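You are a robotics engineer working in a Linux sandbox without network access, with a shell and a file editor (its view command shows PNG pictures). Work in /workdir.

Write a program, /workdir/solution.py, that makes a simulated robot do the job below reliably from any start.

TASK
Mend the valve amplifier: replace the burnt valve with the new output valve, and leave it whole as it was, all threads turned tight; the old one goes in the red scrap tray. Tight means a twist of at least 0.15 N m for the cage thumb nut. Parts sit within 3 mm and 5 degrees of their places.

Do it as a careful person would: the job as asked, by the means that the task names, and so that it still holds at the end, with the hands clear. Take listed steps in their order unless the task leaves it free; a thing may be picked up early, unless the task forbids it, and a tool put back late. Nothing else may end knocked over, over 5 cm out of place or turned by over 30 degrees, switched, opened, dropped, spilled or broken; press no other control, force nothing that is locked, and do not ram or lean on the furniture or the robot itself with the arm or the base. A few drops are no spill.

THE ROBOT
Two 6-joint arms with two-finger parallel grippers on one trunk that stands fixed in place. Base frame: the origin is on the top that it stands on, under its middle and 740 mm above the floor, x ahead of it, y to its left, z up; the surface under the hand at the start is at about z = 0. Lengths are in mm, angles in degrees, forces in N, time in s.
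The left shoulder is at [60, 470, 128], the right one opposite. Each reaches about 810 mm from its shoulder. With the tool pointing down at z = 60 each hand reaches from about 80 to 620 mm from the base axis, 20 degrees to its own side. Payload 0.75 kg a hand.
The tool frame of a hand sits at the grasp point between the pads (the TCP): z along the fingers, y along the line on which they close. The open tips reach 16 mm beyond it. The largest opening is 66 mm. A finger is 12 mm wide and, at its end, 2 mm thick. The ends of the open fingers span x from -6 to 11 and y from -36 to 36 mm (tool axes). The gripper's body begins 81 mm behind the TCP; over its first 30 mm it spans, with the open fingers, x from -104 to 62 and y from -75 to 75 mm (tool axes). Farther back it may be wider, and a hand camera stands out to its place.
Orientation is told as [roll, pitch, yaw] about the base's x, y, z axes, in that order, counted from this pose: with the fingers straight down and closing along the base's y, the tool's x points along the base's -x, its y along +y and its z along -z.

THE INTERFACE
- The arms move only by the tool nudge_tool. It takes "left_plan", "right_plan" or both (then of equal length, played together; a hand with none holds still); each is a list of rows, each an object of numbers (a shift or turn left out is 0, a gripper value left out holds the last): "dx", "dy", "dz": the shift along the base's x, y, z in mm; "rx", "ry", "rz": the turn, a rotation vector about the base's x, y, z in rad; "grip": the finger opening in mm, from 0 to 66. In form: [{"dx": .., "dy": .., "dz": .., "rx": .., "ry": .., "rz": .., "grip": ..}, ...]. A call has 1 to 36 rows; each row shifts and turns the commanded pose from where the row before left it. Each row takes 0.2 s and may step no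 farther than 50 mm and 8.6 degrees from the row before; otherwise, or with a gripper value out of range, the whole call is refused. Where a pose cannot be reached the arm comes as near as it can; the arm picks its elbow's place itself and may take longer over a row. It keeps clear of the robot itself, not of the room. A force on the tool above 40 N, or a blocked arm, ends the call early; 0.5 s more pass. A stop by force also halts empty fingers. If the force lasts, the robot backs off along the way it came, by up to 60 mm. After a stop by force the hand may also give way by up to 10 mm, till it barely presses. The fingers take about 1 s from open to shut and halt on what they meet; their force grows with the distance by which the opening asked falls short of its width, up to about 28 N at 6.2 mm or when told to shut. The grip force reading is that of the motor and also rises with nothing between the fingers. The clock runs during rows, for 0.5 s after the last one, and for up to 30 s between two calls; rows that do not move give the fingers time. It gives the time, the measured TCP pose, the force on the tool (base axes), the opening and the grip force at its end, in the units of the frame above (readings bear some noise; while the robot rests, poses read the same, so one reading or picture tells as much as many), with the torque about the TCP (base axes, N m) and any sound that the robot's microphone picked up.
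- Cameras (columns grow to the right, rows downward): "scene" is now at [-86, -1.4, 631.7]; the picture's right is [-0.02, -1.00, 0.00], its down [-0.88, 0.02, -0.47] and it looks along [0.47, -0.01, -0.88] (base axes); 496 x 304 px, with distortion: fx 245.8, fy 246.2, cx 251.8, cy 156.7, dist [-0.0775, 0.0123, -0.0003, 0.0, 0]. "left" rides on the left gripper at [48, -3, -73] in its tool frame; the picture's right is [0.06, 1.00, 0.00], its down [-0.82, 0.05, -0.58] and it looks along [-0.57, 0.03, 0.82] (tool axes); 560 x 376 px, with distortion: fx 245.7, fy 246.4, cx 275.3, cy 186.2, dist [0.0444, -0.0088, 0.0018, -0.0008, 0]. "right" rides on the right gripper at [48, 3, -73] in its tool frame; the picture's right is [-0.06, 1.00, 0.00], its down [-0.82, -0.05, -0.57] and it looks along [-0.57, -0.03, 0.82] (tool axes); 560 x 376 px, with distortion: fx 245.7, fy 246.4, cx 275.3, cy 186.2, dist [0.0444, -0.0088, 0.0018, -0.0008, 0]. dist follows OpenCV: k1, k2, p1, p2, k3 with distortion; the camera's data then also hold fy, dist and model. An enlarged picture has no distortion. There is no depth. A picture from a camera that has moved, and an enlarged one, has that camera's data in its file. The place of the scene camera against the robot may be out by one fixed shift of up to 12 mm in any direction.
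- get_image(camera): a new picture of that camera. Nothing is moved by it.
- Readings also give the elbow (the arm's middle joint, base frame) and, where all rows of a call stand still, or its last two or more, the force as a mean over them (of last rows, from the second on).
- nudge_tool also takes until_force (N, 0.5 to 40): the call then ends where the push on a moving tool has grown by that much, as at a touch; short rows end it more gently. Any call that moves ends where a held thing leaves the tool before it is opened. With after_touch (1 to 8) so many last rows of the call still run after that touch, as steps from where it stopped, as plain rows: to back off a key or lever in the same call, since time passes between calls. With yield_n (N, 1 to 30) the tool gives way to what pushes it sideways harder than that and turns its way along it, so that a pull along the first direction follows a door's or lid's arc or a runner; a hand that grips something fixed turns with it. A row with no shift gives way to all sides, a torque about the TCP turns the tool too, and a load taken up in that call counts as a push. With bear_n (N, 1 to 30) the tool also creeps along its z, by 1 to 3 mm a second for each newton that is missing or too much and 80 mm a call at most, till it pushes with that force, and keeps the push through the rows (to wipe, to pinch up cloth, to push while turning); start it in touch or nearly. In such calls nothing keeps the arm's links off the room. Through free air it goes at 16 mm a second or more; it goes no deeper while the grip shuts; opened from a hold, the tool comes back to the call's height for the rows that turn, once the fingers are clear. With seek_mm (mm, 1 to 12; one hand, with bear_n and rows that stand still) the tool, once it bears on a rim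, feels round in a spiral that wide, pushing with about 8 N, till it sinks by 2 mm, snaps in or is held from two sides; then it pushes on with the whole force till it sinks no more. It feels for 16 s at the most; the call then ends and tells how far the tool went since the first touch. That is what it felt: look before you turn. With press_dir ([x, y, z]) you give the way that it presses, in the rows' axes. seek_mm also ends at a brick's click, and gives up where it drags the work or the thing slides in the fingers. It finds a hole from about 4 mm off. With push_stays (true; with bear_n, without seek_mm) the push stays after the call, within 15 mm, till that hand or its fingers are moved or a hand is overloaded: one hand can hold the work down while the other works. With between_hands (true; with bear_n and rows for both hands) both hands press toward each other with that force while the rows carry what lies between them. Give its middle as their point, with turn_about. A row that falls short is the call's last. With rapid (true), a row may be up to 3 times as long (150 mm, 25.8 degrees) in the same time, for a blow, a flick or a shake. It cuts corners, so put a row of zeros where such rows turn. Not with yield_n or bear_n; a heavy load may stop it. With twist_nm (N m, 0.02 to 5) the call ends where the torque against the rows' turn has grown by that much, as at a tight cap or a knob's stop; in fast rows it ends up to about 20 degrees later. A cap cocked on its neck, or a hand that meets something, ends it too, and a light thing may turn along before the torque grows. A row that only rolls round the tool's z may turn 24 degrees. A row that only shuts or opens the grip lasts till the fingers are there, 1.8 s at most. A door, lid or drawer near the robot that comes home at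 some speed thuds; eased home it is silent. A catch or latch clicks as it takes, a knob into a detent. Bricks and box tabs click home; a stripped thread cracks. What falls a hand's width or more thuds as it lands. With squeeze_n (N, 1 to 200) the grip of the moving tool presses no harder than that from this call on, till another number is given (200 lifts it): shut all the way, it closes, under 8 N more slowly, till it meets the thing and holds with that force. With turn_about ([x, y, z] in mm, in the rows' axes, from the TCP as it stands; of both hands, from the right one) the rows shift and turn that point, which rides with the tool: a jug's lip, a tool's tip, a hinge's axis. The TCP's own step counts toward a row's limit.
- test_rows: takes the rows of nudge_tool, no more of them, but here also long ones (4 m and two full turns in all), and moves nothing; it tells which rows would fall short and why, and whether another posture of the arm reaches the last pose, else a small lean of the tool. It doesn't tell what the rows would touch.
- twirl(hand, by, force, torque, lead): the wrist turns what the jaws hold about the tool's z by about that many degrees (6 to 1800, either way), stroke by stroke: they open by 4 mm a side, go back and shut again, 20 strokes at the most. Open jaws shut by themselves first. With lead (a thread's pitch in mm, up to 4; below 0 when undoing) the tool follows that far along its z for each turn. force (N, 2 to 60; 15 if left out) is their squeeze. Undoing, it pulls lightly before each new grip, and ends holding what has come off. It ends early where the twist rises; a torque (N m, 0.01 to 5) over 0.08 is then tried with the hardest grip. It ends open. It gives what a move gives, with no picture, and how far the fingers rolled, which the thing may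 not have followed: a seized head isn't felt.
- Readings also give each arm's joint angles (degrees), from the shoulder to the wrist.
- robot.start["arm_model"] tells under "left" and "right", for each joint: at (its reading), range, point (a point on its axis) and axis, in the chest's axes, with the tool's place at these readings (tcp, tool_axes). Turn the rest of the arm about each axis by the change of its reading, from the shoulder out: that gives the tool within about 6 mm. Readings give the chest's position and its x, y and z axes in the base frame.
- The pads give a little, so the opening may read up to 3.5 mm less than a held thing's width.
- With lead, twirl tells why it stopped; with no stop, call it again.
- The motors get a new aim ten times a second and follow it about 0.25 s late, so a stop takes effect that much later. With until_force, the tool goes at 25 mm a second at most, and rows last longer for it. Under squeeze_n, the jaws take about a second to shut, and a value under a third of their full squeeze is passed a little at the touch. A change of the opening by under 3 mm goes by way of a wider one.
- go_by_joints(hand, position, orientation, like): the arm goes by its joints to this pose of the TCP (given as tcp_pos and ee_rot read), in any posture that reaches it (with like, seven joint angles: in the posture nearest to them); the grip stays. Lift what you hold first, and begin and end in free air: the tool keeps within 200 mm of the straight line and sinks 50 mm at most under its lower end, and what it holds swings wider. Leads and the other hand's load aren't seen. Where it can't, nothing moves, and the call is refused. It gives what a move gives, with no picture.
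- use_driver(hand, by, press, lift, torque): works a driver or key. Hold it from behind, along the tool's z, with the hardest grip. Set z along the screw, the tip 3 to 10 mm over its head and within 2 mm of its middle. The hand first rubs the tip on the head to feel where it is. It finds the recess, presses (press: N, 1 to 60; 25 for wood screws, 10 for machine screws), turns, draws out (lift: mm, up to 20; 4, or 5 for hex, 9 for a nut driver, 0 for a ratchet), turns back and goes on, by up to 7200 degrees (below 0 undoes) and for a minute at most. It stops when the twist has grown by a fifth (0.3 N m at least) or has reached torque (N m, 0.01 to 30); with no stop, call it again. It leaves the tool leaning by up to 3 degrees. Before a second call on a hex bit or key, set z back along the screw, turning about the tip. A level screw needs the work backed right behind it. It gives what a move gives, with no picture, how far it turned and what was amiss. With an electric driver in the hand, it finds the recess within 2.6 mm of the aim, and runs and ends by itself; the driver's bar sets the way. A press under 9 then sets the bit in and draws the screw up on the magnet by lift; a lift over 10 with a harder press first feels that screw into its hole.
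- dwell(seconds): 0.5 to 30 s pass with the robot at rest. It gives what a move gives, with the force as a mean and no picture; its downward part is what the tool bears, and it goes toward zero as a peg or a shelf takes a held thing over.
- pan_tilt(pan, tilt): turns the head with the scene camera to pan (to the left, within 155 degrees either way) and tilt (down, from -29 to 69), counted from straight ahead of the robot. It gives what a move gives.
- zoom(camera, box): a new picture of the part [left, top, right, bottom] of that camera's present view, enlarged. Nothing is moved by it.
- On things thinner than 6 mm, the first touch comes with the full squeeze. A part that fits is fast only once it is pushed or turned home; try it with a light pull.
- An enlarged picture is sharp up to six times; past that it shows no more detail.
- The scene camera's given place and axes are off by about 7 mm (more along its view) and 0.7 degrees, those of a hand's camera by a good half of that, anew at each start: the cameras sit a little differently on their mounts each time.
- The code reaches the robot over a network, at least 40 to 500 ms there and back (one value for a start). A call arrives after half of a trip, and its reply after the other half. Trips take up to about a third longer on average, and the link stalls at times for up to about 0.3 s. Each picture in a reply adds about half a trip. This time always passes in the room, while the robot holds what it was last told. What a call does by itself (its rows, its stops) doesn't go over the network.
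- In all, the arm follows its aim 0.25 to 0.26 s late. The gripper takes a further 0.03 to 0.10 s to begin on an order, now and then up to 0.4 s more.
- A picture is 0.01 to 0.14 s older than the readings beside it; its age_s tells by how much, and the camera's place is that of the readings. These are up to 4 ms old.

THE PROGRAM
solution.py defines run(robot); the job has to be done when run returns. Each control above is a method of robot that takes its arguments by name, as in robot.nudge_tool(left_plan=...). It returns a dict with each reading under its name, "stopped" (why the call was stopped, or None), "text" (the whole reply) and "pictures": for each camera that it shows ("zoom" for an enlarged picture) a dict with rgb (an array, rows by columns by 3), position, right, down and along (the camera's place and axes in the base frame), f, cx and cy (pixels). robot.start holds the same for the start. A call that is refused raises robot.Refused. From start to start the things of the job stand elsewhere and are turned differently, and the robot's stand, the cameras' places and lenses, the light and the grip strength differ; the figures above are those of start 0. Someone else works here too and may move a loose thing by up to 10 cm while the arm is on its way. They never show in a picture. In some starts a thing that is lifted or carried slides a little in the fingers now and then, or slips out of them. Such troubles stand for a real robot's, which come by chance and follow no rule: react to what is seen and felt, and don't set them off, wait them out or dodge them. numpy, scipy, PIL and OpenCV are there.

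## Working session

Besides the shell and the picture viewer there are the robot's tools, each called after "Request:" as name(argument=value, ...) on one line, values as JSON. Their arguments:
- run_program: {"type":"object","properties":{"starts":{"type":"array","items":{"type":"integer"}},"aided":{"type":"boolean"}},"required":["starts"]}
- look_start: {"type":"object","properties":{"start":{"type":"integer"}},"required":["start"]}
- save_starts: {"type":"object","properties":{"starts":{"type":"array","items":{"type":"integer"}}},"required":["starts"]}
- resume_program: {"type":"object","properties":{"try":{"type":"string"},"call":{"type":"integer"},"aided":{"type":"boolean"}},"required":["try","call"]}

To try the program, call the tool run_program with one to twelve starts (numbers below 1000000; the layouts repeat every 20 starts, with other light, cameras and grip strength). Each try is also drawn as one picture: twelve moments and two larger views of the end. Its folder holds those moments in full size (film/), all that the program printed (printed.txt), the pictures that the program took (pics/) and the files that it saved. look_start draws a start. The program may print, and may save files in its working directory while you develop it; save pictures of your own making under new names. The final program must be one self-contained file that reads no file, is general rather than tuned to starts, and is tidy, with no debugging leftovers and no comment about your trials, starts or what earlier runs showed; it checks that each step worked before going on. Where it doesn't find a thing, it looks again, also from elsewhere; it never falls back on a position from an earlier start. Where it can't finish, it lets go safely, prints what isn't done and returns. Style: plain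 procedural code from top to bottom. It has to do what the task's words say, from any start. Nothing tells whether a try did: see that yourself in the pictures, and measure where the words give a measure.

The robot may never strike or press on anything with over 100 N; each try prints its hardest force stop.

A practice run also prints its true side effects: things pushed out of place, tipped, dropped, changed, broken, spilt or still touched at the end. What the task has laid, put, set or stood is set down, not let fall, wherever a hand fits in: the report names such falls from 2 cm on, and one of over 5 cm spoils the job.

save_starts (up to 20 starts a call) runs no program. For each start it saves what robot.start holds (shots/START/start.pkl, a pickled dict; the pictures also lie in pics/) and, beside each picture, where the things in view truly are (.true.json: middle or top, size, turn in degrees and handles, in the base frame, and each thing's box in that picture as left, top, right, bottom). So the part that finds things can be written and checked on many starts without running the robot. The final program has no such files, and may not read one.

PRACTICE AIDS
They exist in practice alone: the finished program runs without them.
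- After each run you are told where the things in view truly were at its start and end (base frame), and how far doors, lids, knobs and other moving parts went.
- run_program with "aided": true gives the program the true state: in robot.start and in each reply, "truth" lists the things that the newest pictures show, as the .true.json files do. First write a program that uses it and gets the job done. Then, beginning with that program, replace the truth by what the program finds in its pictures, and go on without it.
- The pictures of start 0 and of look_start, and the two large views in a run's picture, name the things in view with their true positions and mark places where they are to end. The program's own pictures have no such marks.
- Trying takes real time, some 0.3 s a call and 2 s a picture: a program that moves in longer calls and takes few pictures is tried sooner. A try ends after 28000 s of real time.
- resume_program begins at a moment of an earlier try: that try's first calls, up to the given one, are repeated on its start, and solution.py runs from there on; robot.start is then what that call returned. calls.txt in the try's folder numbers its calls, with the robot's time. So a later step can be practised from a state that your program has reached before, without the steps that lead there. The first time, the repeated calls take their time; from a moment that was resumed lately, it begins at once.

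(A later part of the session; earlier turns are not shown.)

```bash
cd /workdir; cat dev/p5_job.py
```

```text
# ---------------------------------------------------------------- looking round

def holder_of(name):
    return next((hand for hand in SIDE if S[hand]['held'] == name), None)


def nearer_first(T):
    return sorted(SIDE, key=lambda hand: from_shoulders(T[:3, 3], [hand]))


def stand_by(hand):
    """Takes an empty hand out to its side, where it hides nothing."""
    T = inv(S['amp']) @ upright((270, 340 * SIDE[hand], 260), -60 * SIDE[hand])
    if not S[hand]['held'] and np.linalg.norm(between(tool(hand), T)[:3]) > 30:
        travel(hand, T)


def look_closer(name):
    """Looks for a thing with the hands' cameras, from one place after the other."""
    for (x, y, yaw), hand in itertools.product(((-60, 260, -100), (60, 260, -60), (-130, 220, -90)), SIDE):
        T = upright((x, y * SIDE[hand], 200), yaw * SIDE[hand])
        if not S[hand]['held'] and fits_at(hand, [T], 66, margin=20):
            travel(hand, T, 66)
            view = look(hand)
            take_bearing(hand, view)
            found = search(placed(view, tool(hand)), name, hand)
            stand_by(hand)
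            if found:
                return
    raise Missed(f'the {name} is nowhere to be seen')


def survey(*needed):
    """Looks where the loose things are now, and what is free on the table. The needed things have to be found."""
    for hand in SIDE:
        stand_by(hand)
    view = scene_view()
    loose = [name for name in dict.fromkeys([*S['at'], *needed]) if not mounted(name) and not holder_of(name)]
    unseen = [name for name in sorted(loose, key=lambda name: name in S['lost']) if not search(view, name)]
    map_table(view)
    for name in needed:
        if name in unseen:
            look_closer(name)
            map_table(view)
    dbg('survey', {n: pose_str(S['at'][n]) for n in loose if n not in unseen}, 'unseen', unseen)


# ---------------------------------------------------------------- picking up and setting down

def grasp(name, azimuth, pitch=0.):
    """Pose of the tool in the thing's frame: it closes across the thing's axis and leans about that line."""
    R = turn(UP * azimuth * DEG) @ turn((0, pitch * DEG, 0)) @ FINGERS_DOWN
    return frame(kind(name)['grip'] * UP, R) @ frame(-np.array(kind(name)['pad']))


def grasps(name, T):
    """Ways to take hold of the thing that rests at T, the upright ones first. The new valve is best taken with its
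    stripe toward the camera, and the other things across the row of valves."""
    leans = sorted(span(50, 10), key=abs)
    if not is_round(name):
        end = frame(96 * UP, FINGERS_DOWN) if tilt_of(T) > 115 else np.eye(4)
        return [end @ grasp(name, azimuth, lean) for lean in leans[:7] for azimuth in (-90, 90)]
    if tilt_of(T) > 135:
        return [frame(-7 * UP) @ grasp(name, azimuth, pitch) for pitch in (180, 160, 140, 135)
                for azimuth in range(0, 360, 20)]
    if tilt_of(T) > 20:
        up = np.degrees(np.arctan2(T[2, 1], T[2, 0]))
        return [frame(-lower * UP) @ grasp(name, up + 90 - 90 * s, s * (tilt_of(T) + lean))
                for lower in ((0, 13, 26) if name.endswith('valve') else (0,))
                for lean in sorted(span(50, 5), key=abs) for s in (1, -1)]
    own, (best, weight) = -yaw_of(T) * name.endswith('nut'), (0, 3) if name == 'new valve' else (90, 20)
    ways = sorted(lattice(range(-180, 180, 15), leans[:9]), key=lambda w: abs(abs(w[0]) - best) + weight * abs(w[1]))
    return [grasp(name, own + azimuth, lean) for azimuth, lean in ways]


def backed(T, mm):
    return T @ frame((0, 0, -mm))


def can_pick(hand, name, T, margin=4.):
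    """Whether the hand has room to take the thing with its tool at T, and has not missed it twice that way."""
    misses = sum(h == hand and np.linalg.norm(between(T, M) * POSE_WEIGHTS) < 20 for h, M in S['misses'])
    poses = [T, backed(T, kind(name)['depth']), raised(T, 45)]
    return misses < 2 and fits_at(hand, poses, kind(name)['wide'], [name], margin)


def pick(hand, name, G, leeway=2.5):
    """Comes near the thing, makes sure of its place, and takes hold of it. Its width may be off by leeway."""
    H, K = S[hand], kind(name)
    S['misses'].append((hand, S['at'][name] @ G))
    stand_by(OTHER[hand])
    far = backed(S['at'][name] @ G, K['depth'] + 30)
    travel(hand, far if fits_at(hand, [far], K['wide'], margin=8) else backed(far, -30), K['wide'])
    for reach in (18, 0):
        view = look(hand)
        if not take_bearing(hand, view) and mounted(name):
            raise Missed('the amplifier is not where it was')
        if not sight(hand, view, name, reach):
            raise Missed(f'the {name} is not where it was')
        settle(hand, backed(S['at'][name] @ G, K['depth']), 1.5 if reach else 0.7)
    move(hand, S['at'][name] @ G, 6)
    settle(hand, S['at'][name] @ G, 1.2, 2)
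    set_grip(hand, 0, squeeze_n=200)
    show(hand, 'shut')
    if abs(gap(hand) - K['width']) > leeway:
        set_grip(hand, K['wide'])
        move(hand, backed(tool(hand), K['depth']))
        raise Missed(f'the fingers did not get the {name}')
    S['misses'].pop()
    H['held'], H['hold'] = name, inv(tool(hand)) @ S['at'].pop(name)
    H['hold'][1, 3] -= put(H['hold'], K['grip'] * UP)[1]
    if name.endswith('nut'):
        check_hold(hand, look(hand), hanging=False)


def lift(hand):
    """Lifts what the hand has gripped out of whatever holds it lightly, and looks how it hangs."""
    here = tool(hand)
    for pull in (3, 7, 11, 16, 22):
        move(hand, raised(here, 5), 2, push=-pull)
        show(hand, 'pull')
        if tool(hand)[2, 3] > here[2, 3] + 5:
            move(hand, raised(here, 18), 5)
            return check_hold(hand, look(hand))
    name = S[hand]['held']
    off = between(here @ S[hand]['hold'], SEATS[name])[:3]
    let_go(hand, SEATS[name] if np.linalg.norm(off * [1, 1, 0.4]) < 4 else None)
    raise Missed(f'the {name} does not come away')


def let_go(hand, T=None):
    """Opens the fingers and draws them back. T is where the thing now is, if that is known exactly. The hand sags
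    as it lets go, so the fingers first steady a valve that stands free on its narrow spigot."""
    H = S[hand]
    wobbly = T is None and H['held'].endswith('valve')
    relax(hand, 0 if wobbly else 2)
    name, H['held'], here = H['held'], None, tool(hand)
    S['at'][name] = here @ H['hold'] if T is None else T
    if wobbly:
        set_grip(hand, gap(hand) + 4)
        settle(hand, here, 1, 3)
        show(hand, 'steadied')
    set_grip(hand, kind(name)['wide'])
    move(hand, backed(here, kind(name)['depth'] + 5), 7)


def over(hand, T, height):
    """Pose of the tool that has the held thing so high over the pose T."""
    return raised(T @ inv(S[hand]['hold']), height)


def line_up(hand, T, height, within):
    """Brings the held thing exactly over the pose T, as the hand's camera shows the two."""
    for _ in range(3):
        view = look(hand)
        if not take_bearing(hand, view) and within < 1:
            raise Missed('the amplifier is not where it was')
        check_hold(hand, view)
        miss = stray(hand, over(hand, T, height))
        settle(hand, over(hand, T, height), within)
        if miss < within + 1:
            break


def aside(T, k, step):
    """The k-th pose on a spiral round T, for a part that does not go in at once."""
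    return shifted(T, np.r_[step * np.sqrt(k) * np.array([np.cos(2.4 * k), np.sin(2.4 * k)]), 0, 0, 0, 0])


PARKING = {'left nut': (-30, 200, 0), 'right nut': (-30, -200, 0), 'cage': (60, 320, 0),
           'new valve': (-110, 0, 0), 'burnt valve': (-100, -120, 0)}


def free_spots(hand, name, tilt):
    """Places on the table that the hand reaches with ease and that have room for the thing; those that are roomy and
    near its parking place first."""
    spots = TABLE[::4, ::4].reshape(-1, 3)
    x, y, _ = put(S['amp'], spots).T
    spots = spots[(from_shoulders(spots) > 250) & (from_shoulders(spots, [hand]) < 570) & (x > -20)
                  & ((x > 70) | (y * SIDE[hand] > 60))]
    foot = kind(name)['hull'][::2] * [1, 1, 0] + 10 * UP
    space = room(spots[:, None] + foot, obstacles(hand, [name])).min(1) - (20 < tilt < 110) * middle_of(name)[2]
    found = []
    for k in np.argsort(np.linalg.norm(spots - PARKING[name], axis=1) - 2 * np.minimum(space, 50)):
        if space[k] > 18 and all(np.linalg.norm(spots[k] - spot) > 20 + len(found) for spot in found):
            found.append(spots[k])
    return found


def on_side(T, degrees=0):
    """The pose of the cage at T after it has sunk flat on to the table, and been rolled up over its rim by so much."""
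    return resting('cage', put(T, middle_of('cage')) * [1, 1, 0], 90 - degrees, yaw_of(T))


def can_raise(name, T):
    """Whether a hand can stand up the thing that is laid down at T, even if it comes to rest a little off."""
    if name == 'cage':
        return way_to_roll(on_side(T), 14)
    ways = ((hand, G) for G in grasps(name, T) if lean_of(G) < tilt_of(T) - 35 for hand in SIDE)
    if name.endswith('nut'):
        return any(can_pick(hand, name, T @ G) for hand, G in ways)
    nearby = [T] + [frame(shift) @ T for shift in lattice((-7, 7), (-7, 7), 0)]
    ways = ((hand, G) for hand, G in ways if all(can_pick(hand, name, P @ G) for P in nearby))
    return any(place_for(hand, name, T, G, 0, free_spots(hand, name, 0)[:25]) is not None
               for hand, G in itertools.islice(ways, 3))


def place_for(hand, name, T, G, tilt, spots, suits=lambda there: True):
    """A pose with that tilt at which the hand can set down the thing that is at T and gripped by G; or None."""
    turns, K = [np.eye(4)], kind(name)
    if is_round(name) or tilt:
        spin = frame(R=turn(UP * -np.arctan2(G[1, 2], G[0, 2]) * is_round(name)))
        turns = [resting(name, np.zeros(3), tilt, yaw) @ spin for yaw in range(0, 360, 30)]
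        turns.sort(key=lambda R: np.linalg.norm(between(T, R)[3:]))
    if put(turns[0] @ G, BODY_POINTS)[:, 2].min() < 4:
        return None
    for spot, R in itertools.product(spots, turns):
        there = frame(spot) @ R @ G
        if fits_at(hand, [there, raised(there, 40), backed(there, K['depth'] + 5)], K['wide'], [name], 12):
            if suits(frame(spot) @ R):
                return frame(spot) @ R
    return None


def set_down(hand, T):
    travel(hand, over(hand, T, 20))
    line_up(hand, T, 12, 2)
    touch_down(hand, over(hand, T, 0), (-2, -5, -8))
    let_go(hand)


def park(hand):
    """Sets the held thing down on a free place of the table, upright if the hand can."""
    name, hold = S[hand]['held'], S[hand]['hold']
    for tilt in kind(name)['set_downs']:
        T = place_for(hand, name, tool(hand) @ hold, inv(hold), tilt, free_spots(hand, name, tilt))
        if T is not None:
            return set_down(hand, T)
    raise Missed(f'there is no room for the {name}')


def stand_up(name, margin):
    """Takes a thing that rests badly to a free place, and stands it up there. If one grip does not allow that, it is
    laid so that the next one does. Tells whether the hand had that much room for it."""
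    T = S['at'][name]
    for tilt in kind(name)['set_downs']:
        def lean(way):
            return round(max(lean_of(T @ way[1]), abs(lean_of(way[1]) - tilt) - 12 * (tilt == 0)))

        spots = {hand: free_spots(hand, name, tilt)[:25] for hand in SIDE}
        ways = [(hand, G) for G in grasps(name, T) for hand in nearer_first(T)]
        ways.sort(key=lambda way: round(lean(way) - put(way[1], kind(name)['pad'])[2] - 0.25))
        ways = ((hand, G) for hand, G in ways if lean((hand, G)) < 52 and can_pick(hand, name, T @ G, margin))
        for hand, G in itertools.islice(ways, 16):
            place = place_for(hand, name, T, G, tilt, spots[hand], lambda there: tilt < 20 or can_raise(name, there))
            if place is not None:
                dbg('rearrange', name, hand, margin, pose_str(T), 'tool', pose_str(T @ G), 'to', tilt, pose_str(place), pose_str(place @ G))
                pick(hand, name, G)
                lift(hand)
                set_down(hand, place)
                return True
    return False


def pinch_away(name, margin):
    """Pinches a nut any way round that lies close by something, and takes it to an open place. Tells if it did."""
    T, blocks = S['at'][name], obstacles('left', [name])
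    stands = frame(spot_under(name, put(T, middle_of(name))))
    if not 20 < tilt_of(T) < 135 or room(stands[:3, 3] + 10 * UP, blocks) > 55 and T[2, 3] < DECK:
        return False
    spots = {hand: [spot for spot in free_spots(hand, name, 0) if room(spot + 10 * UP, blocks) > 60] for hand in SIDE}
    ways = itertools.product(grasps(name, stands), nearer_first(T))
    for G, hand in itertools.islice((way for way in ways if can_pick(way[1], name, stands @ way[0], margin)), 8):
        place = place_for(hand, name, stands, G, 0, spots[hand][:25])
        if place is not None:
            dbg('pinch away', name, hand, margin, pose_str(T), 'tool', pose_str(stands @ G), 'to', pose_str(place @ G))
            pick(hand, name, inv(T) @ stands @ G, 8)
            lift(hand)
            set_down(hand, place @ inv(stands) @ T)
            return True
    return False


def rearrange(name):
    """Moves a thing that rests badly. Where there is no other way, the fingers may brush past something."""
    for margin in (4, 0, -4):
        if stand_up(name, margin) or name.endswith('nut') and pinch_away(name, margin):
            return
    raise Missed(f'the {name} is out of reach')


def cage_room(poses):
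    """The least room round the cage at each of these poses. A nut just gives way to it."""
    P = np.array([put(T, KINDS['cage']['hull']) for T in poses])
    return room(P, obstacles('left', ['cage', 'left nut', 'right nut'])).min(1)


def ear_pinches(T):
    """The hands and poses in the cage's frame with which an ear of the cage that lies at T can be pinched."""
    poses = [frame((-14, y, 1), turn(UP * lean * DEG) @ turn((0, -90 * DEG, 0))) @ upright(np.zeros(3), side)
             for lean in sorted(span(45, 15), key=abs) for y in (110, -110) for side in (90, -90)]
    return ((hand, G) for G in poses for hand in SIDE if fits_at(hand, [T @ G, backed(T @ G, 50)], 26, ['cage']))


def pinch_ear(hand, G):
    stand_by(OTHER[hand])
    travel(hand, backed(S['at']['cage'] @ G, 50), 26)
    view = look(hand)
    take_bearing(hand, view)
    sight(hand, view, 'cage', 12)
    settle(hand, backed(S['at']['cage'] @ G, 25), 2)
    move(hand, S['at']['cage'] @ G, 5)
    set_grip(hand, 0, squeeze_n=200)
    show(hand, 'pinched')


def way_to_roll(T, margin):
    """A pinch by which the cage that lies flat at T can be rolled up where it is, with that much room; or None."""
    way = [on_side(T, degrees) for degrees in (50, 35, 20, 0)]
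    if abs(tilt_of(T) - 90) > 10 or T[2, 3] > 38 or cage_room(way)[:-1].min() < margin:
        return None
    for hand, G in ear_pinches(T):
        last = frame(28 * outward_of(T) - 8 * UP) @ way[0] @ G
< truncated lines 324-506 >
...['held'], H['nut_height'] = seat, None, THREAD
            return
        move(hand, over(hand, seat, 17))
    park(hand)
    raise Missed(f'the {name} does not take the thread')


def put_nuts_on():
    for hand in SIDE:
        name = hand + ' nut'
        if not mounted(name):
            take(name, [hand], lambda _, G: lean_of(G) < 5)
            start_thread(hand)
            strokes([hand], -1, 4)
            leave_nut(hand)


def is_tight(hand, twists):
    """Whether these twists, counted from that of free turning, show a nut that has stopped and been turned hard."""
    twists = np.array(twists) - np.median(S[hand]['free_twists'] or 0.15)
    return (twists > 0.08).sum() >= 4 and np.sort(twists)[-2:].mean() > 0.18


def tighten_nuts():
    """Both hands turn their nuts down, till they are tight."""
    for hand in SIDE:
        go_to_nut(hand)
    hands, last = list(SIDE), {hand: [] for hand in SIDE}
    for _ in range(50):
        strokes(hands, -1, 3 if min(S[hand]['nut_height'] for hand in hands) > 0.4 else 1)
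        for hand in hands:
            twists = S[hand]['free_twists'] if S[hand]['nut_height'] > 0.4 else last[hand]
            twists.append(S['now'][hand + '_ft_torque'][2])
        hands = [hand for hand in hands if not is_tight(hand, last[hand])]
        if not hands:
            break
    dbg('twists', {h: (S[h]['free_twists'], last[h]) for h in SIDE}, tr('cage thumb nut'))
    for hand in SIDE:
        leave_nut(hand)
    if hands:
        raise Missed('a thumb nut does not come tight')


# ---------------------------------------------------------------- the cage

def at_valves(T):
    return (np.abs(put(T, KINDS['cage']['hull'])[:, :2]) < (60, 100)).all(1).any()


def beside_valves(hand, T):
    """The tool's pose T, shifted to where the cage has just left the row of valves, if the hand reaches that."""
    x, y, _ = (T @ S[hand]['hold'])[:3, 3]
    there = frame((-x, 220 * SIDE[hand] - y, 0)) @ T
    return there if fits_at(hand, [there], 66) else T


def take_cage(suits):
    """Picks the cage up. If it is round the valves or on them, it goes straight up and off along their row."""
    hand = take('cage', SIDE, suits)
    T = tool(hand) @ S[hand]['hold']
    if at_valves(T):
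        move(hand, raised(tool(hand), DECK + 104 - put(T, KINDS['cage']['hull'])[:, 2].min()), 8)
        move(hand, beside_valves(hand, tool(hand)), 12)
    return hand


def take_cage_off():
    if not holder_of('cage') and not mounted('cage'):
        survey('cage')
        if not at_valves(S['at']['cage']):
            return
    park(take_cage(lambda hand, G: True))


def press_on(top):
    """Presses on that point with the fingertips."""
    for lean, hand in itertools.product((0, 10, 20), nearer_first(frame(top))):
        T = upright(top, -90 * SIDE[hand]) @ frame(R=turn((0, -lean * DEG, 0))) @ frame(-FINGERTIPS)
        if fits_at(hand, [raised(T, 12), raised(T, 30)], 3):
            stand_by(OTHER[hand])
            travel(hand, raised(T, 30), 3)
            if not take_bearing(hand, look(hand)):
                raise Missed('the amplifier is not where it was')
            settle(hand, raised(T, 10), 1)
            touch_down(hand, T, (3, -2))
            move(hand, T, 3, push=5)
            show(hand, 'pressing home')
            relax(hand, -4)
            return move(hand, raised(T, 30), push=0)


def press_valves_home():
    """A valve pops out of its socket and snaps into it. While a snap is owing, presses on one valve after the other."""
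    for y in (VALVE_Y, -VALVE_Y, 0) * 3:
        owing = S['valves_out']
        for again in range(3):
            if S['valves_out'] > (owing if again else 0):
                press_on((0, y, 143))
    dbg('pressed', S['valves_out'], tr('output valve'), tr('rectifier valve'))
    S['valves_out'] = 0


def put_cage_back():
    def suits(hand, G):
        return fits_at(hand, [seat @ G, raised(seat @ G, 104)], 66, ['cage'])

    seat = SEATS['cage']
    if mounted('cage'):
        return
    if S['valves_out'] > 0:
        take_cage_off()
        press_valves_home()
    hand = take_cage(suits)
    travel(hand, beside_valves(hand, over(hand, seat, 104)))
    move(hand, over(hand, seat, 104), 12)
    line_up(hand, seat, 100, 2)
    move(hand, over(hand, seat, 16), 7)
    for k in range(10):
        line_up(hand, aside(seat, k, 0.8), 15, 0.6)
        if touch_down(hand, over(hand, aside(seat, k, 0.8), 0), (8, 3, -3)) < 3:
            check_hold(hand, look(hand))
            dbg(put(tool(hand) @ S[hand]['hold'], KINDS['cage']['tips']), tr('valve cage'))
            if S['valves_out'] > 0:
                raise Missed('the cage has loosened a valve')
            if put(tool(hand) @ S[hand]['hold'], KINDS['cage']['tips'])[:, 2].max() < DECK + 4:
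                return let_go(hand, seat)
        move(hand, over(hand, seat, 15), 3, push=0)
    raise Missed('the cage does not go over its studs')


# ---------------------------------------------------------------- the valves

def way_into_tray(hand, G):
    """For a valve gripped by G: the tool's poses when its tip meets the tray's floor and when it lies; or None."""
    tray = S['at']['tray']
    across = G[:3, 1] * [1, 1, 0] / np.hypot(G[0, 1], G[1, 1])
    own = np.array([across, np.cross(UP, across), UP])
    ways, grip = [], put(G, KINDS['valve']['pad'])[2] * UP
    for lean, end, side, shift in itertools.product(range(90, 20, -10), (1, -1), (1, -1), (0, -12)):
        R, flat = (tray[:3, :3] @ turn((-end * a * DEG, 0, 0)) @ np.diag([side, side, 1]) @ own for a in (lean, 90))
        first = frame(put(tray, (shift, -end * 40, 4)) - (KINDS['valve']['hull'] @ R[2]).min() * UP, R)
        slide = (flat - R) @ grip * [1, 1, 0] + (20 - put(first, grip)[2]) * UP
        swing = np.linalg.norm(between(tool(hand), first @ G)[3:]) / DEG * bool(S[hand]['held'])
        cost = 90 - lean + 1.2 * max(0, lean_of(first @ G) - 25) + swing / 15
        ways.append((cost, first @ G, frame(slide) @ first @ G))
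    for _, first, last in sorted(ways, key=lambda way: way[0]):
        if lean_of(first) < 60 and fits_at(hand, [last, first, raised(first, 45)], 36, ['burnt valve']):
            return first, last
    return None


def lay_in_tray(hand):
    """Lowers the valve on its tip and lets it swing down between the fingers, till it lies."""
    for _ in range(3):
        way = way_into_tray(hand, inv(S[hand]['hold']))
        if way is None:
            park(hand)
            raise Missed('there is no way into the tray')
        travel(hand, raised(way[0], 45))
        view, tray = look(hand), S['at']['tray']
        take_bearing(hand, view)
        check_hold(hand, view)
        if not sight(hand, view, 'tray', 12) and not search(scene_view(), 'tray'):
            park(hand)
            raise Missed('the tray is not where it was')
        if np.linalg.norm(between(tray, S['at']['tray'])[:2]) < 6:
            break
        map_table(scene_view())
    first, last = way_into_tray(hand, inv(S[hand]['hold'])) or way
    if np.linalg.norm(between(tool(hand), first)[3:]) > 15 * DEG:
        travel(hand, raised(first, 45))
    move(hand, raised(first, 4))
    set_grip(hand, 0, squeeze_n=9)
    for k in np.linspace(0, 1, 5):
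        move(hand, shifted(first, between(first, last) * [*[np.sin(k * np.pi / 2)] * 2, k, 0, 0, 0]), 4, push=1)
        show(hand, 'laying')
    let_go(hand, resting('valve', put(tool(hand), KINDS['valve']['pad']) * [1, 1, 0], 90, yaw_of(S['at']['tray']) + 90))
    set_grip(hand, 42, squeeze_n=200)


def is_scrapped():
    name = 'burnt valve'
    if mounted(name) or holder_of(name):
        return False
    survey('tray', name)
    return in_tray(put(S['at'][name], middle_of(name)))


def scrap_burnt_valve():
    def suits(hand, G):
        return (not mounted(name) or abs(G[0, 1]) > 0.9) and way_into_tray(hand, G) is not None

    name = 'burnt valve'
    if not is_scrapped():
        hand = take(name, ['right', 'left'], suits)
        if np.linalg.norm((tool(hand) @ S[hand]['hold'])[:2, 3]) < 10:
            move(hand, over(hand, SEATS[name], 32), 5)
        lay_in_tray(hand)
        dbg(tr('burnt valve'))
        if not is_scrapped():
            raise Missed('the burnt valve is not in the tray')


def turn_to_stripe(name):
    """Finds which way the white stripe of a standing valve faces, from one side after the other. Tells if it did."""
    view = scene_view()
    T = find_stripe(enlarged(view, put(S['at'][name], 40 * UP), 65), S['at'][name])
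    eye = put(inv(S['at'][name]), view['T'][:3, 3])
    for side in np.degrees(np.arctan2(eye[1], eye[0])) + np.array([120, -120, 180, 60, -60, 0]):
        if T is not None:
            break
        for pitch, hand in itertools.product((0, -15, 15, -30), SIDE):
            spy = S['at'][name] @ backed(grasp(name, side + 180, pitch), 50) @ frame((22, 0, 0))
            if fits_at(hand, [spy], 66, margin=12):
                stand_by(OTHER[hand])
                travel(hand, spy, 66)
                view = look(hand)
                take_bearing(hand, view)
                if not sight(hand, view, name, 18):
                    raise Missed(f'the {name} is not where it was')
                close = enlarged(placed(view, tool(hand)), put(S['at'][name], 25 * UP), 30, hand)
                T = find_stripe(close, S['at'][name])
                break
    if T is not None:
        S['at'][name] = T
        dbg('valve', pose_str(T), tr('output valve'))
    return T is not None


def check_stripe(hand):
    """Measures how the held valve has turned about its axis, if the hand's camera sees its stripe."""
    hold = S[hand]['hold']
    T = find_stripe(enlarged(look(hand), put(hold, 25 * UP), 30, hand), hold)
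    dbg('in hand', T is not None and between(hold, T)[3:] / DEG)
    if T is not None and np.linalg.norm(between(hold, T)[3:]) < 35 * DEG:
        S[hand]['hold'] = T


def fit_new_valve():
    def suits(hand, G):
        return fits_at(hand, [seat @ G, raised(seat @ G, 40), backed(seat @ G, 42)], 42, [name])

    name, seat = 'new valve', SEATS['new valve']
    if mounted(name):
        return
    hand = take(name, nearer_first(S['at'].get(name, seat)), suits)
    travel(hand, over(hand, seat, 30))
    for k in range(8):
        aim = aside(seat, k, 0.5) @ frame(R=turn(UP * (0, 0, 4, -4, 0, 8, -8, 0)[k] * DEG))
        check_hold(hand, look(hand))
        check_stripe(hand)
        line_up(hand, aim, 19, 0.5)
        dbg(tr('output valve'))
        out_before = S['valves_out']
        if touch_down(hand, over(hand, aim, 0), (11, 6, 2)) < 10:
            for push in (6, 12, 16):
                move(hand, over(hand, seat, 0), 3, push=push)
                show(hand, 'press')
            check_hold(hand, look(hand))
            above = (tool(hand) @ S[hand]['hold'])[2, 3] - seat[2, 3]
            dbg('above', above, S['valves_out'], tr('output valve'))
            if above < (4 if S['valves_out'] < out_before else 1.5):
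                return let_go(hand, seat)
        move(hand, raised(tool(hand), 8), 3, push=-6)
        move(hand, over(hand, seat, 22), 4)
    park(hand)
    raise Missed('the new valve does not go into its socket')


# ---------------------------------------------------------------- the job

def get_ready():
    """Finds the amplifier and the loose things, and learns where the hands and their cameras truly are."""
    for hand, s in SIDE.items():
        aim_anew(hand, posture(hand, inv(S['amp']) @ upright((270, 340 * s, 284), -60 * s)))
        set_grip(hand, 66)
    find_amp()
    survey('tray', 'new valve')
    for hand, s in SIDE.items():
        for x, y, z in ((20, 150, 250), (-20, 190, 270), (10, 120, 280), (-50, 150, 250)):
            known = calibrate_camera(hand)
            move(hand, upright((x, y * s, z), -90 * s), 25)
            if known and take_bearing(hand, look(hand), wide=True):
                break
        else:
            raise Missed(f'the {hand} hand does not find its bearings')


def draw_back():
    """Takes the empty hands away from whatever they are at. A touch may have shifted the arms' aims."""
    for hand in SIDE:
        S[hand]['adrift'] = True
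        if not S[hand]['held'] and S[hand]['aim'] is not None:
            relax(hand)
            if S['now'][hand + '_grip_force'] > 5:
                set_grip(hand, min(max(gap(hand) + 7, 29), 66))
            if clearance(hand, S[hand]['q'], gap(hand))[0] < 20:
                for T in (backed(tool(hand), 35), raised(tool(hand), 35), backed(tool(hand), 20)):
                    if posture(hand, T, FULL_RANGE) is not None:
                        move(hand, T)
                        break
    for hand in SIDE:
        if S[hand]['aim'] is not None and S['clutter'] is not None:
            stand_by(hand)


def regroup():
    """After a mishap: finds the amplifier anew, and takes what has fallen on to it to the table."""
    draw_back()
    if S['clutter'] is not None and not any(S[hand]['held'] for hand in SIDE):
        find_amp()
        fallen = list(S['lost'])
        survey(*fallen)
        for name in fallen:
            if name.endswith('nut') and S['at'][name][2, 3] > DECK / 2:
                rearrange(name)


def look_over():
    """Sees that the cage and its nuts are in their places, and the burnt valve in the tray."""
    scrap_burnt_valve()
    find_amp()


def empty_hands():
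    for hand in SIDE:
        if S[hand]['held'] == 'cage':
            take_cage_off()
        elif S[hand]['held']:
            park(hand)


STEPS = ((get_ready, 'finding the parts'),
         (undo_nuts, 'undoing the thumb nuts'),
         (take_cage_off, 'taking the cage off'),
         (scrap_burnt_valve, 'laying the burnt valve in the tray'),
         (fit_new_valve, 'fitting the new valve'),
         (put_cage_back, 'putting the cage back'),
         (put_nuts_on, 'putting the thumb nuts on'),
         (tighten_nuts, 'tightening the thumb nuts'),
         (look_over, 'the last check'))


def attempt(what, *actions):
    """Does the actions in turn, and tells whether all went well."""
    try:
        for action in actions:
            action()
    except Exception as trouble:
        print(f'{what}: {trouble}')
        dbg('TROUBLE', what, trouble, '' if isinstance(trouble, Missed) else __import__('traceback').format_exc())
        return False
    return True


def do_steps(steps):
    """Does each step, after a mishap up to nine times more. If one cannot be done, lets go and tells what is left."""
    for k, (step, what) in enumerate(steps):
        dbg('STEP', what, S['now']['time'])
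        remedies = [[]] + [[regroup], [regroup], [empty_hands, regroup]] * 3
        if not any(attempt(what, *remedy, step) for remedy in remedies):
            for _ in range(3):
                if attempt('letting go', empty_hands, draw_back):
                    break
            print('Not done: ' + ', '.join(what for _, what in steps[k:]) + '.')
            return
    print('The amplifier is mended.')
```

```bash
cd /workdir; ./final.py; cp solution.py /tmp/final_b.py; python3 -c "import ast;ast.parse(open('solution.py').read())"; diff /tmp/final_a.py /tmp/final_b.py; for s in 512 508 515 503; do echo == $s; grep -n "TROUBLE\|STEP\|inject\|DROP\|drop" runs/060_start$s/dbg.txt | cut -c1-200 | head -30; done
```

```text
unused ['run']
calibrate_camera unused {'eye'}
take_cage_off unused {'hand', 'G'}
2053 lines
715,716c715,716
< BODY_BOXES = ((-30, 30, -75, 75, -111, -81), (-104, -30, -25, 25, -140, -81), (36, 62, -21, 21, -120, -60),
<               (-32, 32, -32, 32, -230, -111))
---
> BODY_BOXES = ((-30, 30, -75, 75, -111, -81), (-108, -30, -23, 23, -140, -99), (-118, -108, -23, 23, -140, -115),
>               (36, 62, -21, 21, -120, -60), (-32, 32, -32, 32, -230, -111))
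810,811c810,812
< def clear_way(hand, goal, opening, margin):
<     """The stops of a short way to the joint angles goal that keeps that margin, but for its tight ends; or None."""
---
> def clear_way(hand, goal, opening, margin, slack):
>     """The stops of a short way to the joint angles goal that keeps that margin; or None. Near an end that is tighter,
>     the room has to grow only from slack mm on."""
818c819
<         far = np.linalg.norm(true_chain(hand, Q)[2][:, None, :3, 3] - ends, axis=2)
---
>         far = np.maximum(np.linalg.norm(true_chain(hand, Q)[2][:, None, :3, 3] - ends, axis=2) - slack, 0)
847,848c848,849
<     for margin in (14, 3):
<         stops = clear_way(hand, goal, max(gap(hand), opening or 0), margin)
---
>     for margin, slack in ((14, 0), (3, 0), (3, 50)):
>         stops = clear_way(hand, goal, max(gap(hand), opening or 0), margin, slack)
1171,1172c1172,1173
< def check_hold(hand, view):
<     """Measures how the held thing sits between the fingers. A nut that has slid down them looks shifted sideways."""
---
> def check_hold(hand, view, hanging=True):
>     """Measures how the held thing sits between the fingers. A hanging nut that looks shifted has slid down them."""
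1185c1186
<         if name.endswith('nut') and found['x'][0] > 2.2:
---
>         if hanging and name.endswith('nut') and found['x'][0] > 1.8:
1291,1292c1292,1293
< def pick(hand, name, G):
<     """Comes near the thing, makes sure of its place, and takes hold of it."""
---
> def pick(hand, name, G, leeway=2.5):
>     """Comes near the thing, makes sure of its place, and takes hold of it. Its width may be off by leeway."""
1308c1309
<     if abs(gap(hand) - K['width']) > 2.5:
---
>     if abs(gap(hand) - K['width']) > leeway:
1314a1316,1317
>     if name.endswith('nut'):
>         check_hold(hand, look(hand), hanging=False)
1441c1444
< def rearrange(name):
---
> def stand_up(name, margin):
1443c1446
<     laid so that the next one does. Where there is no other way, the fingers may brush past something."""
---
>     laid so that the next one does. Tells whether the hand had that much room for it."""
1445c1448
<     for margin, tilt in itertools.product((4, 0, -4), kind(name)['set_downs']):
---
>     for tilt in kind(name)['set_downs']:
1458c1461,1488
<                 return set_down(hand, place)
---
>                 set_down(hand, place)
>                 return True
>     return False
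> 
> 
> def pinch_away(name, margin):
>     """Pinches a nut any way round that lies close by something, and takes it to an open place. Tells if it did."""
>     T, blocks = S['at'][name], obstacles('left', [name])
>     stands = frame(spot_under(name, put(T, middle_of(name))))
>     if not 20 < tilt_of(T) < 135 or room(stands[:3, 3] + 10 * UP, blocks) > 55 and T[2, 3] < DECK:
>         return False
>     spots = {hand: [spot for spot in free_spots(hand, name, 0) if room(spot + 10 * UP, blocks) > 60] for hand in SIDE}
>     ways = itertools.product(grasps(name, stands), nearer_first(T))
>     for G, hand in itertools.islice((way for way in ways if can_pick(way[1], name, stands @ way[0], margin)), 8):
>         place = place_for(hand, name, stands, G, 0, spots[hand][:25])
>         if place is not None:
>             pick(hand, name, inv(T) @ stands @ G, 8)
>             lift(hand)
>             set_down(hand, place @ inv(stands) @ T)
>             return True
>     return False
> 
> 
> def rearrange(name):
>     """Moves a thing that rests badly. Where there is no other way, the fingers may brush past something."""
>     for margin in (4, 0, -4):
>         if stand_up(name, margin) or name.endswith('nut') and pinch_away(name, margin):
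>             return
1942c1972
<     """Takes the empty hands away from whatever they are at."""
---
>     """Takes the empty hands away from whatever they are at. A touch may have shifted the arms' aims."""
1943a1974
>         S[hand]['adrift'] = True
1976c2007
< def give_up():
---
> def empty_hands():
1982d2012
<     draw_back()
2008c2038
<     """Does each step, after a mishap up to eight times more. If one cannot be done, lets go and tells what is left."""
---
>     """Does each step, after a mishap up to nine times more. If one cannot be done, lets go and tells what is left."""
2010c2040,2041
<         if not attempt(what, step) and not any(attempt(what, regroup, step) for _ in range(8)):
---
>         remedies = [[]] + [[regroup], [regroup], [empty_hands, regroup]] * 3
>         if not any(attempt(what, *remedy, step) for remedy in remedies):
2012c2043
<                 if attempt('letting go', give_up):
---
>                 if attempt('letting go', empty_hands, draw_back):
== 512
1:[1] STEP finding the parts 1.10
11:[17] STEP undoing the thumb nuts 20.70
71:[70] DROP right nut [ -61.   -160.76   54.25] tilt [0.18 0.16] yaw 6.3
72:[72] TROUBLE undoing the thumb nuts the right nut slipped out of the fingers 
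81:[86] STEP taking the cage off 241.60
105:[113] STEP laying the burnt valve in the tray 289.80
127:[133] DROP burnt valve [ 101.69 -213.25   84.42] tilt [-18.97  -0.35] yaw -1.7
128:[135] TROUBLE laying the burnt valve in the tray the burnt valve slipped out of the fingers 
207:[219] TROUBLE laying the burnt valve in the tray the burnt valve is not where it was 
274:[290] TROUBLE laying the burnt valve in the tray the burnt valve is not where it was 
341:[361] TROUBLE laying the burnt valve in the tray the burnt valve is not where it was 
408:[431] TROUBLE laying the burnt valve in the tray the burnt valve is not where it was 
478:[503] TROUBLE laying the burnt valve in the tray the burnt valve is not where it was 
545:[574] TROUBLE laying the burnt valve in the tray the burnt valve is not where it was 
612:[642] TROUBLE laying the burnt valve in the tray the burnt valve is not where it was 
679:[710] TROUBLE laying the burnt valve in the tray the burnt valve is not where it was 
746:[779] TROUBLE laying the burnt valve in the tray the burnt valve is not where it was 
== 508
1:[1] STEP finding the parts 1.10
11:[17] STEP undoing the thumb nuts 18.80
71:[71] DROP right nut [ -17.53 -127.74   76.86] tilt [0.22 0.27] yaw 22.9
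72:[73] TROUBLE undoing the thumb nuts the right nut slipped out of the fingers 
81:[87] STEP taking the cage off 237.90
104:[113] STEP laying the burnt valve in the tray 283.60
126:[134] DROP burnt valve [  71.52 -137.35  106.36] tilt [12.03  9.52] yaw 5.8
127:[136] TROUBLE laying the burnt valve in the tray the burnt valve slipped out of the fingers 
165:[178] TROUBLE laying the burnt valve in the tray the burnt valve is out of reach 
189:[204] TROUBLE laying the burnt valve in the tray the burnt valve is out of reach 
219:[236] TROUBLE laying the burnt valve in the tray the burnt valve is out of reach 
243:[262] TROUBLE laying the burnt valve in the tray the burnt valve is out of reach 
267:[288] TROUBLE laying the burnt valve in the tray the burnt valve is out of reach 
291:[314] TROUBLE laying the burnt valve in the tray the burnt valve is out of reach 
315:[340] TROUBLE laying the burnt valve in the tray the burnt valve is out of reach 
339:[366] TROUBLE laying the burnt valve in the tray the burnt valve is out of reach 
363:[392] TROUBLE laying the burnt valve in the tray the burnt valve is out of reach 
== 515
1:[1] STEP finding the parts 1.10
11:[17] STEP undoing the thumb nuts 18.90
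71:[69] DROP right nut [ -68.32 -187.73   78.54] tilt [0.5  0.12] yaw 21.3
72:[71] TROUBLE undoing the thumb nuts the right nut slipped out of the fingers 
82:[85] STEP taking the cage off 241.80
105:[114] STEP laying the burnt valve in the tray 295.00
144:[156] STEP fitting the new valve 359.30
168:[178] DROP new valve [-34.01  -0.98  87.68] tilt [0.13 0.12] yaw 0.1
169:[180] TROUBLE fitting the new valve the new valve slipped out of the fingers 
200:[215] TROUBLE fitting the new valve the new valve is out of reach 
229:[246] TROUBLE fitting the new valve the new valve is out of reach 
258:[277] TROUBLE fitting the new valve the new valve is out of reach 
287:[308] TROUBLE fitting the new valve the new valve is out of reach 
316:[339] TROUBLE fitting the new valve the new valve is out of reach 
345:[370] TROUBLE fitting the new valve the new valve is out of reach 
374:[401] TROUBLE fitting the new valve the new valve is out of reach 
403:[432] TROUBLE fitting the new valve the new valve is out of reach 
432:[463] TROUBLE fitting the new valve the new valve is out of reach 
== 503
1:[1] STEP finding the parts 1.20
11:[17] STEP undoing the thumb nuts 22.70
76:[76] STEP taking the cage off 249.20
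100:[104] STEP laying the burnt valve in the tray 296.20
139:[144] STEP fitting the new valve 366.10
171:[176] DROP new valve [-55.79 -26.25  91.19] tilt [-11.71  -4.21] yaw 105.1
172:[178] TROUBLE fitting the new valve the new valve slipped out of the fingers 
260:[266] STEP putting the cage back 581.50
291:[300] STEP putting the thumb nuts on 638.00
312:[317] DROP left nut [ -6.35 195.73  64.33] tilt [-0.06  0.1 ] yaw -5.1
313:[319] TROUBLE putting the thumb nuts on the left nut slipped out of the fingers 
336:[353] TROUBLE putting the thumb nuts on stopped in row 5 (left hand): the force on the tool passed its limit at 44 N (the readings are from after the stop); the commanded pose is now the measured 
443:[465] DROP right nut [ -43.88 -149.65   82.98] tilt [-0.34  0.02] yaw -96.4
444:[467] TROUBLE putting the thumb nuts on the right nut slipped out of the fingers 
490:[519] TROUBLE putting the thumb nuts on the right nut is nowhere to be seen 
533:[567] TROUBLE putting the thumb nuts on the right nut is nowhere to be seen 
575:[614] TROUBLE putting the thumb nuts on the right nut is nowhere to be seen 
620:[664] TROUBLE putting the thumb nuts on the right nut is nowhere to be seen 
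664:[713] TROUBLE putting the thumb nuts on the right nut is nowhere to be seen 
708:[762] TROUBLE putting the thumb nuts on the right nut is nowhere to be seen 
753:[812] TROUBLE putting the thumb nuts on the right nut is nowhere to be seen 
```

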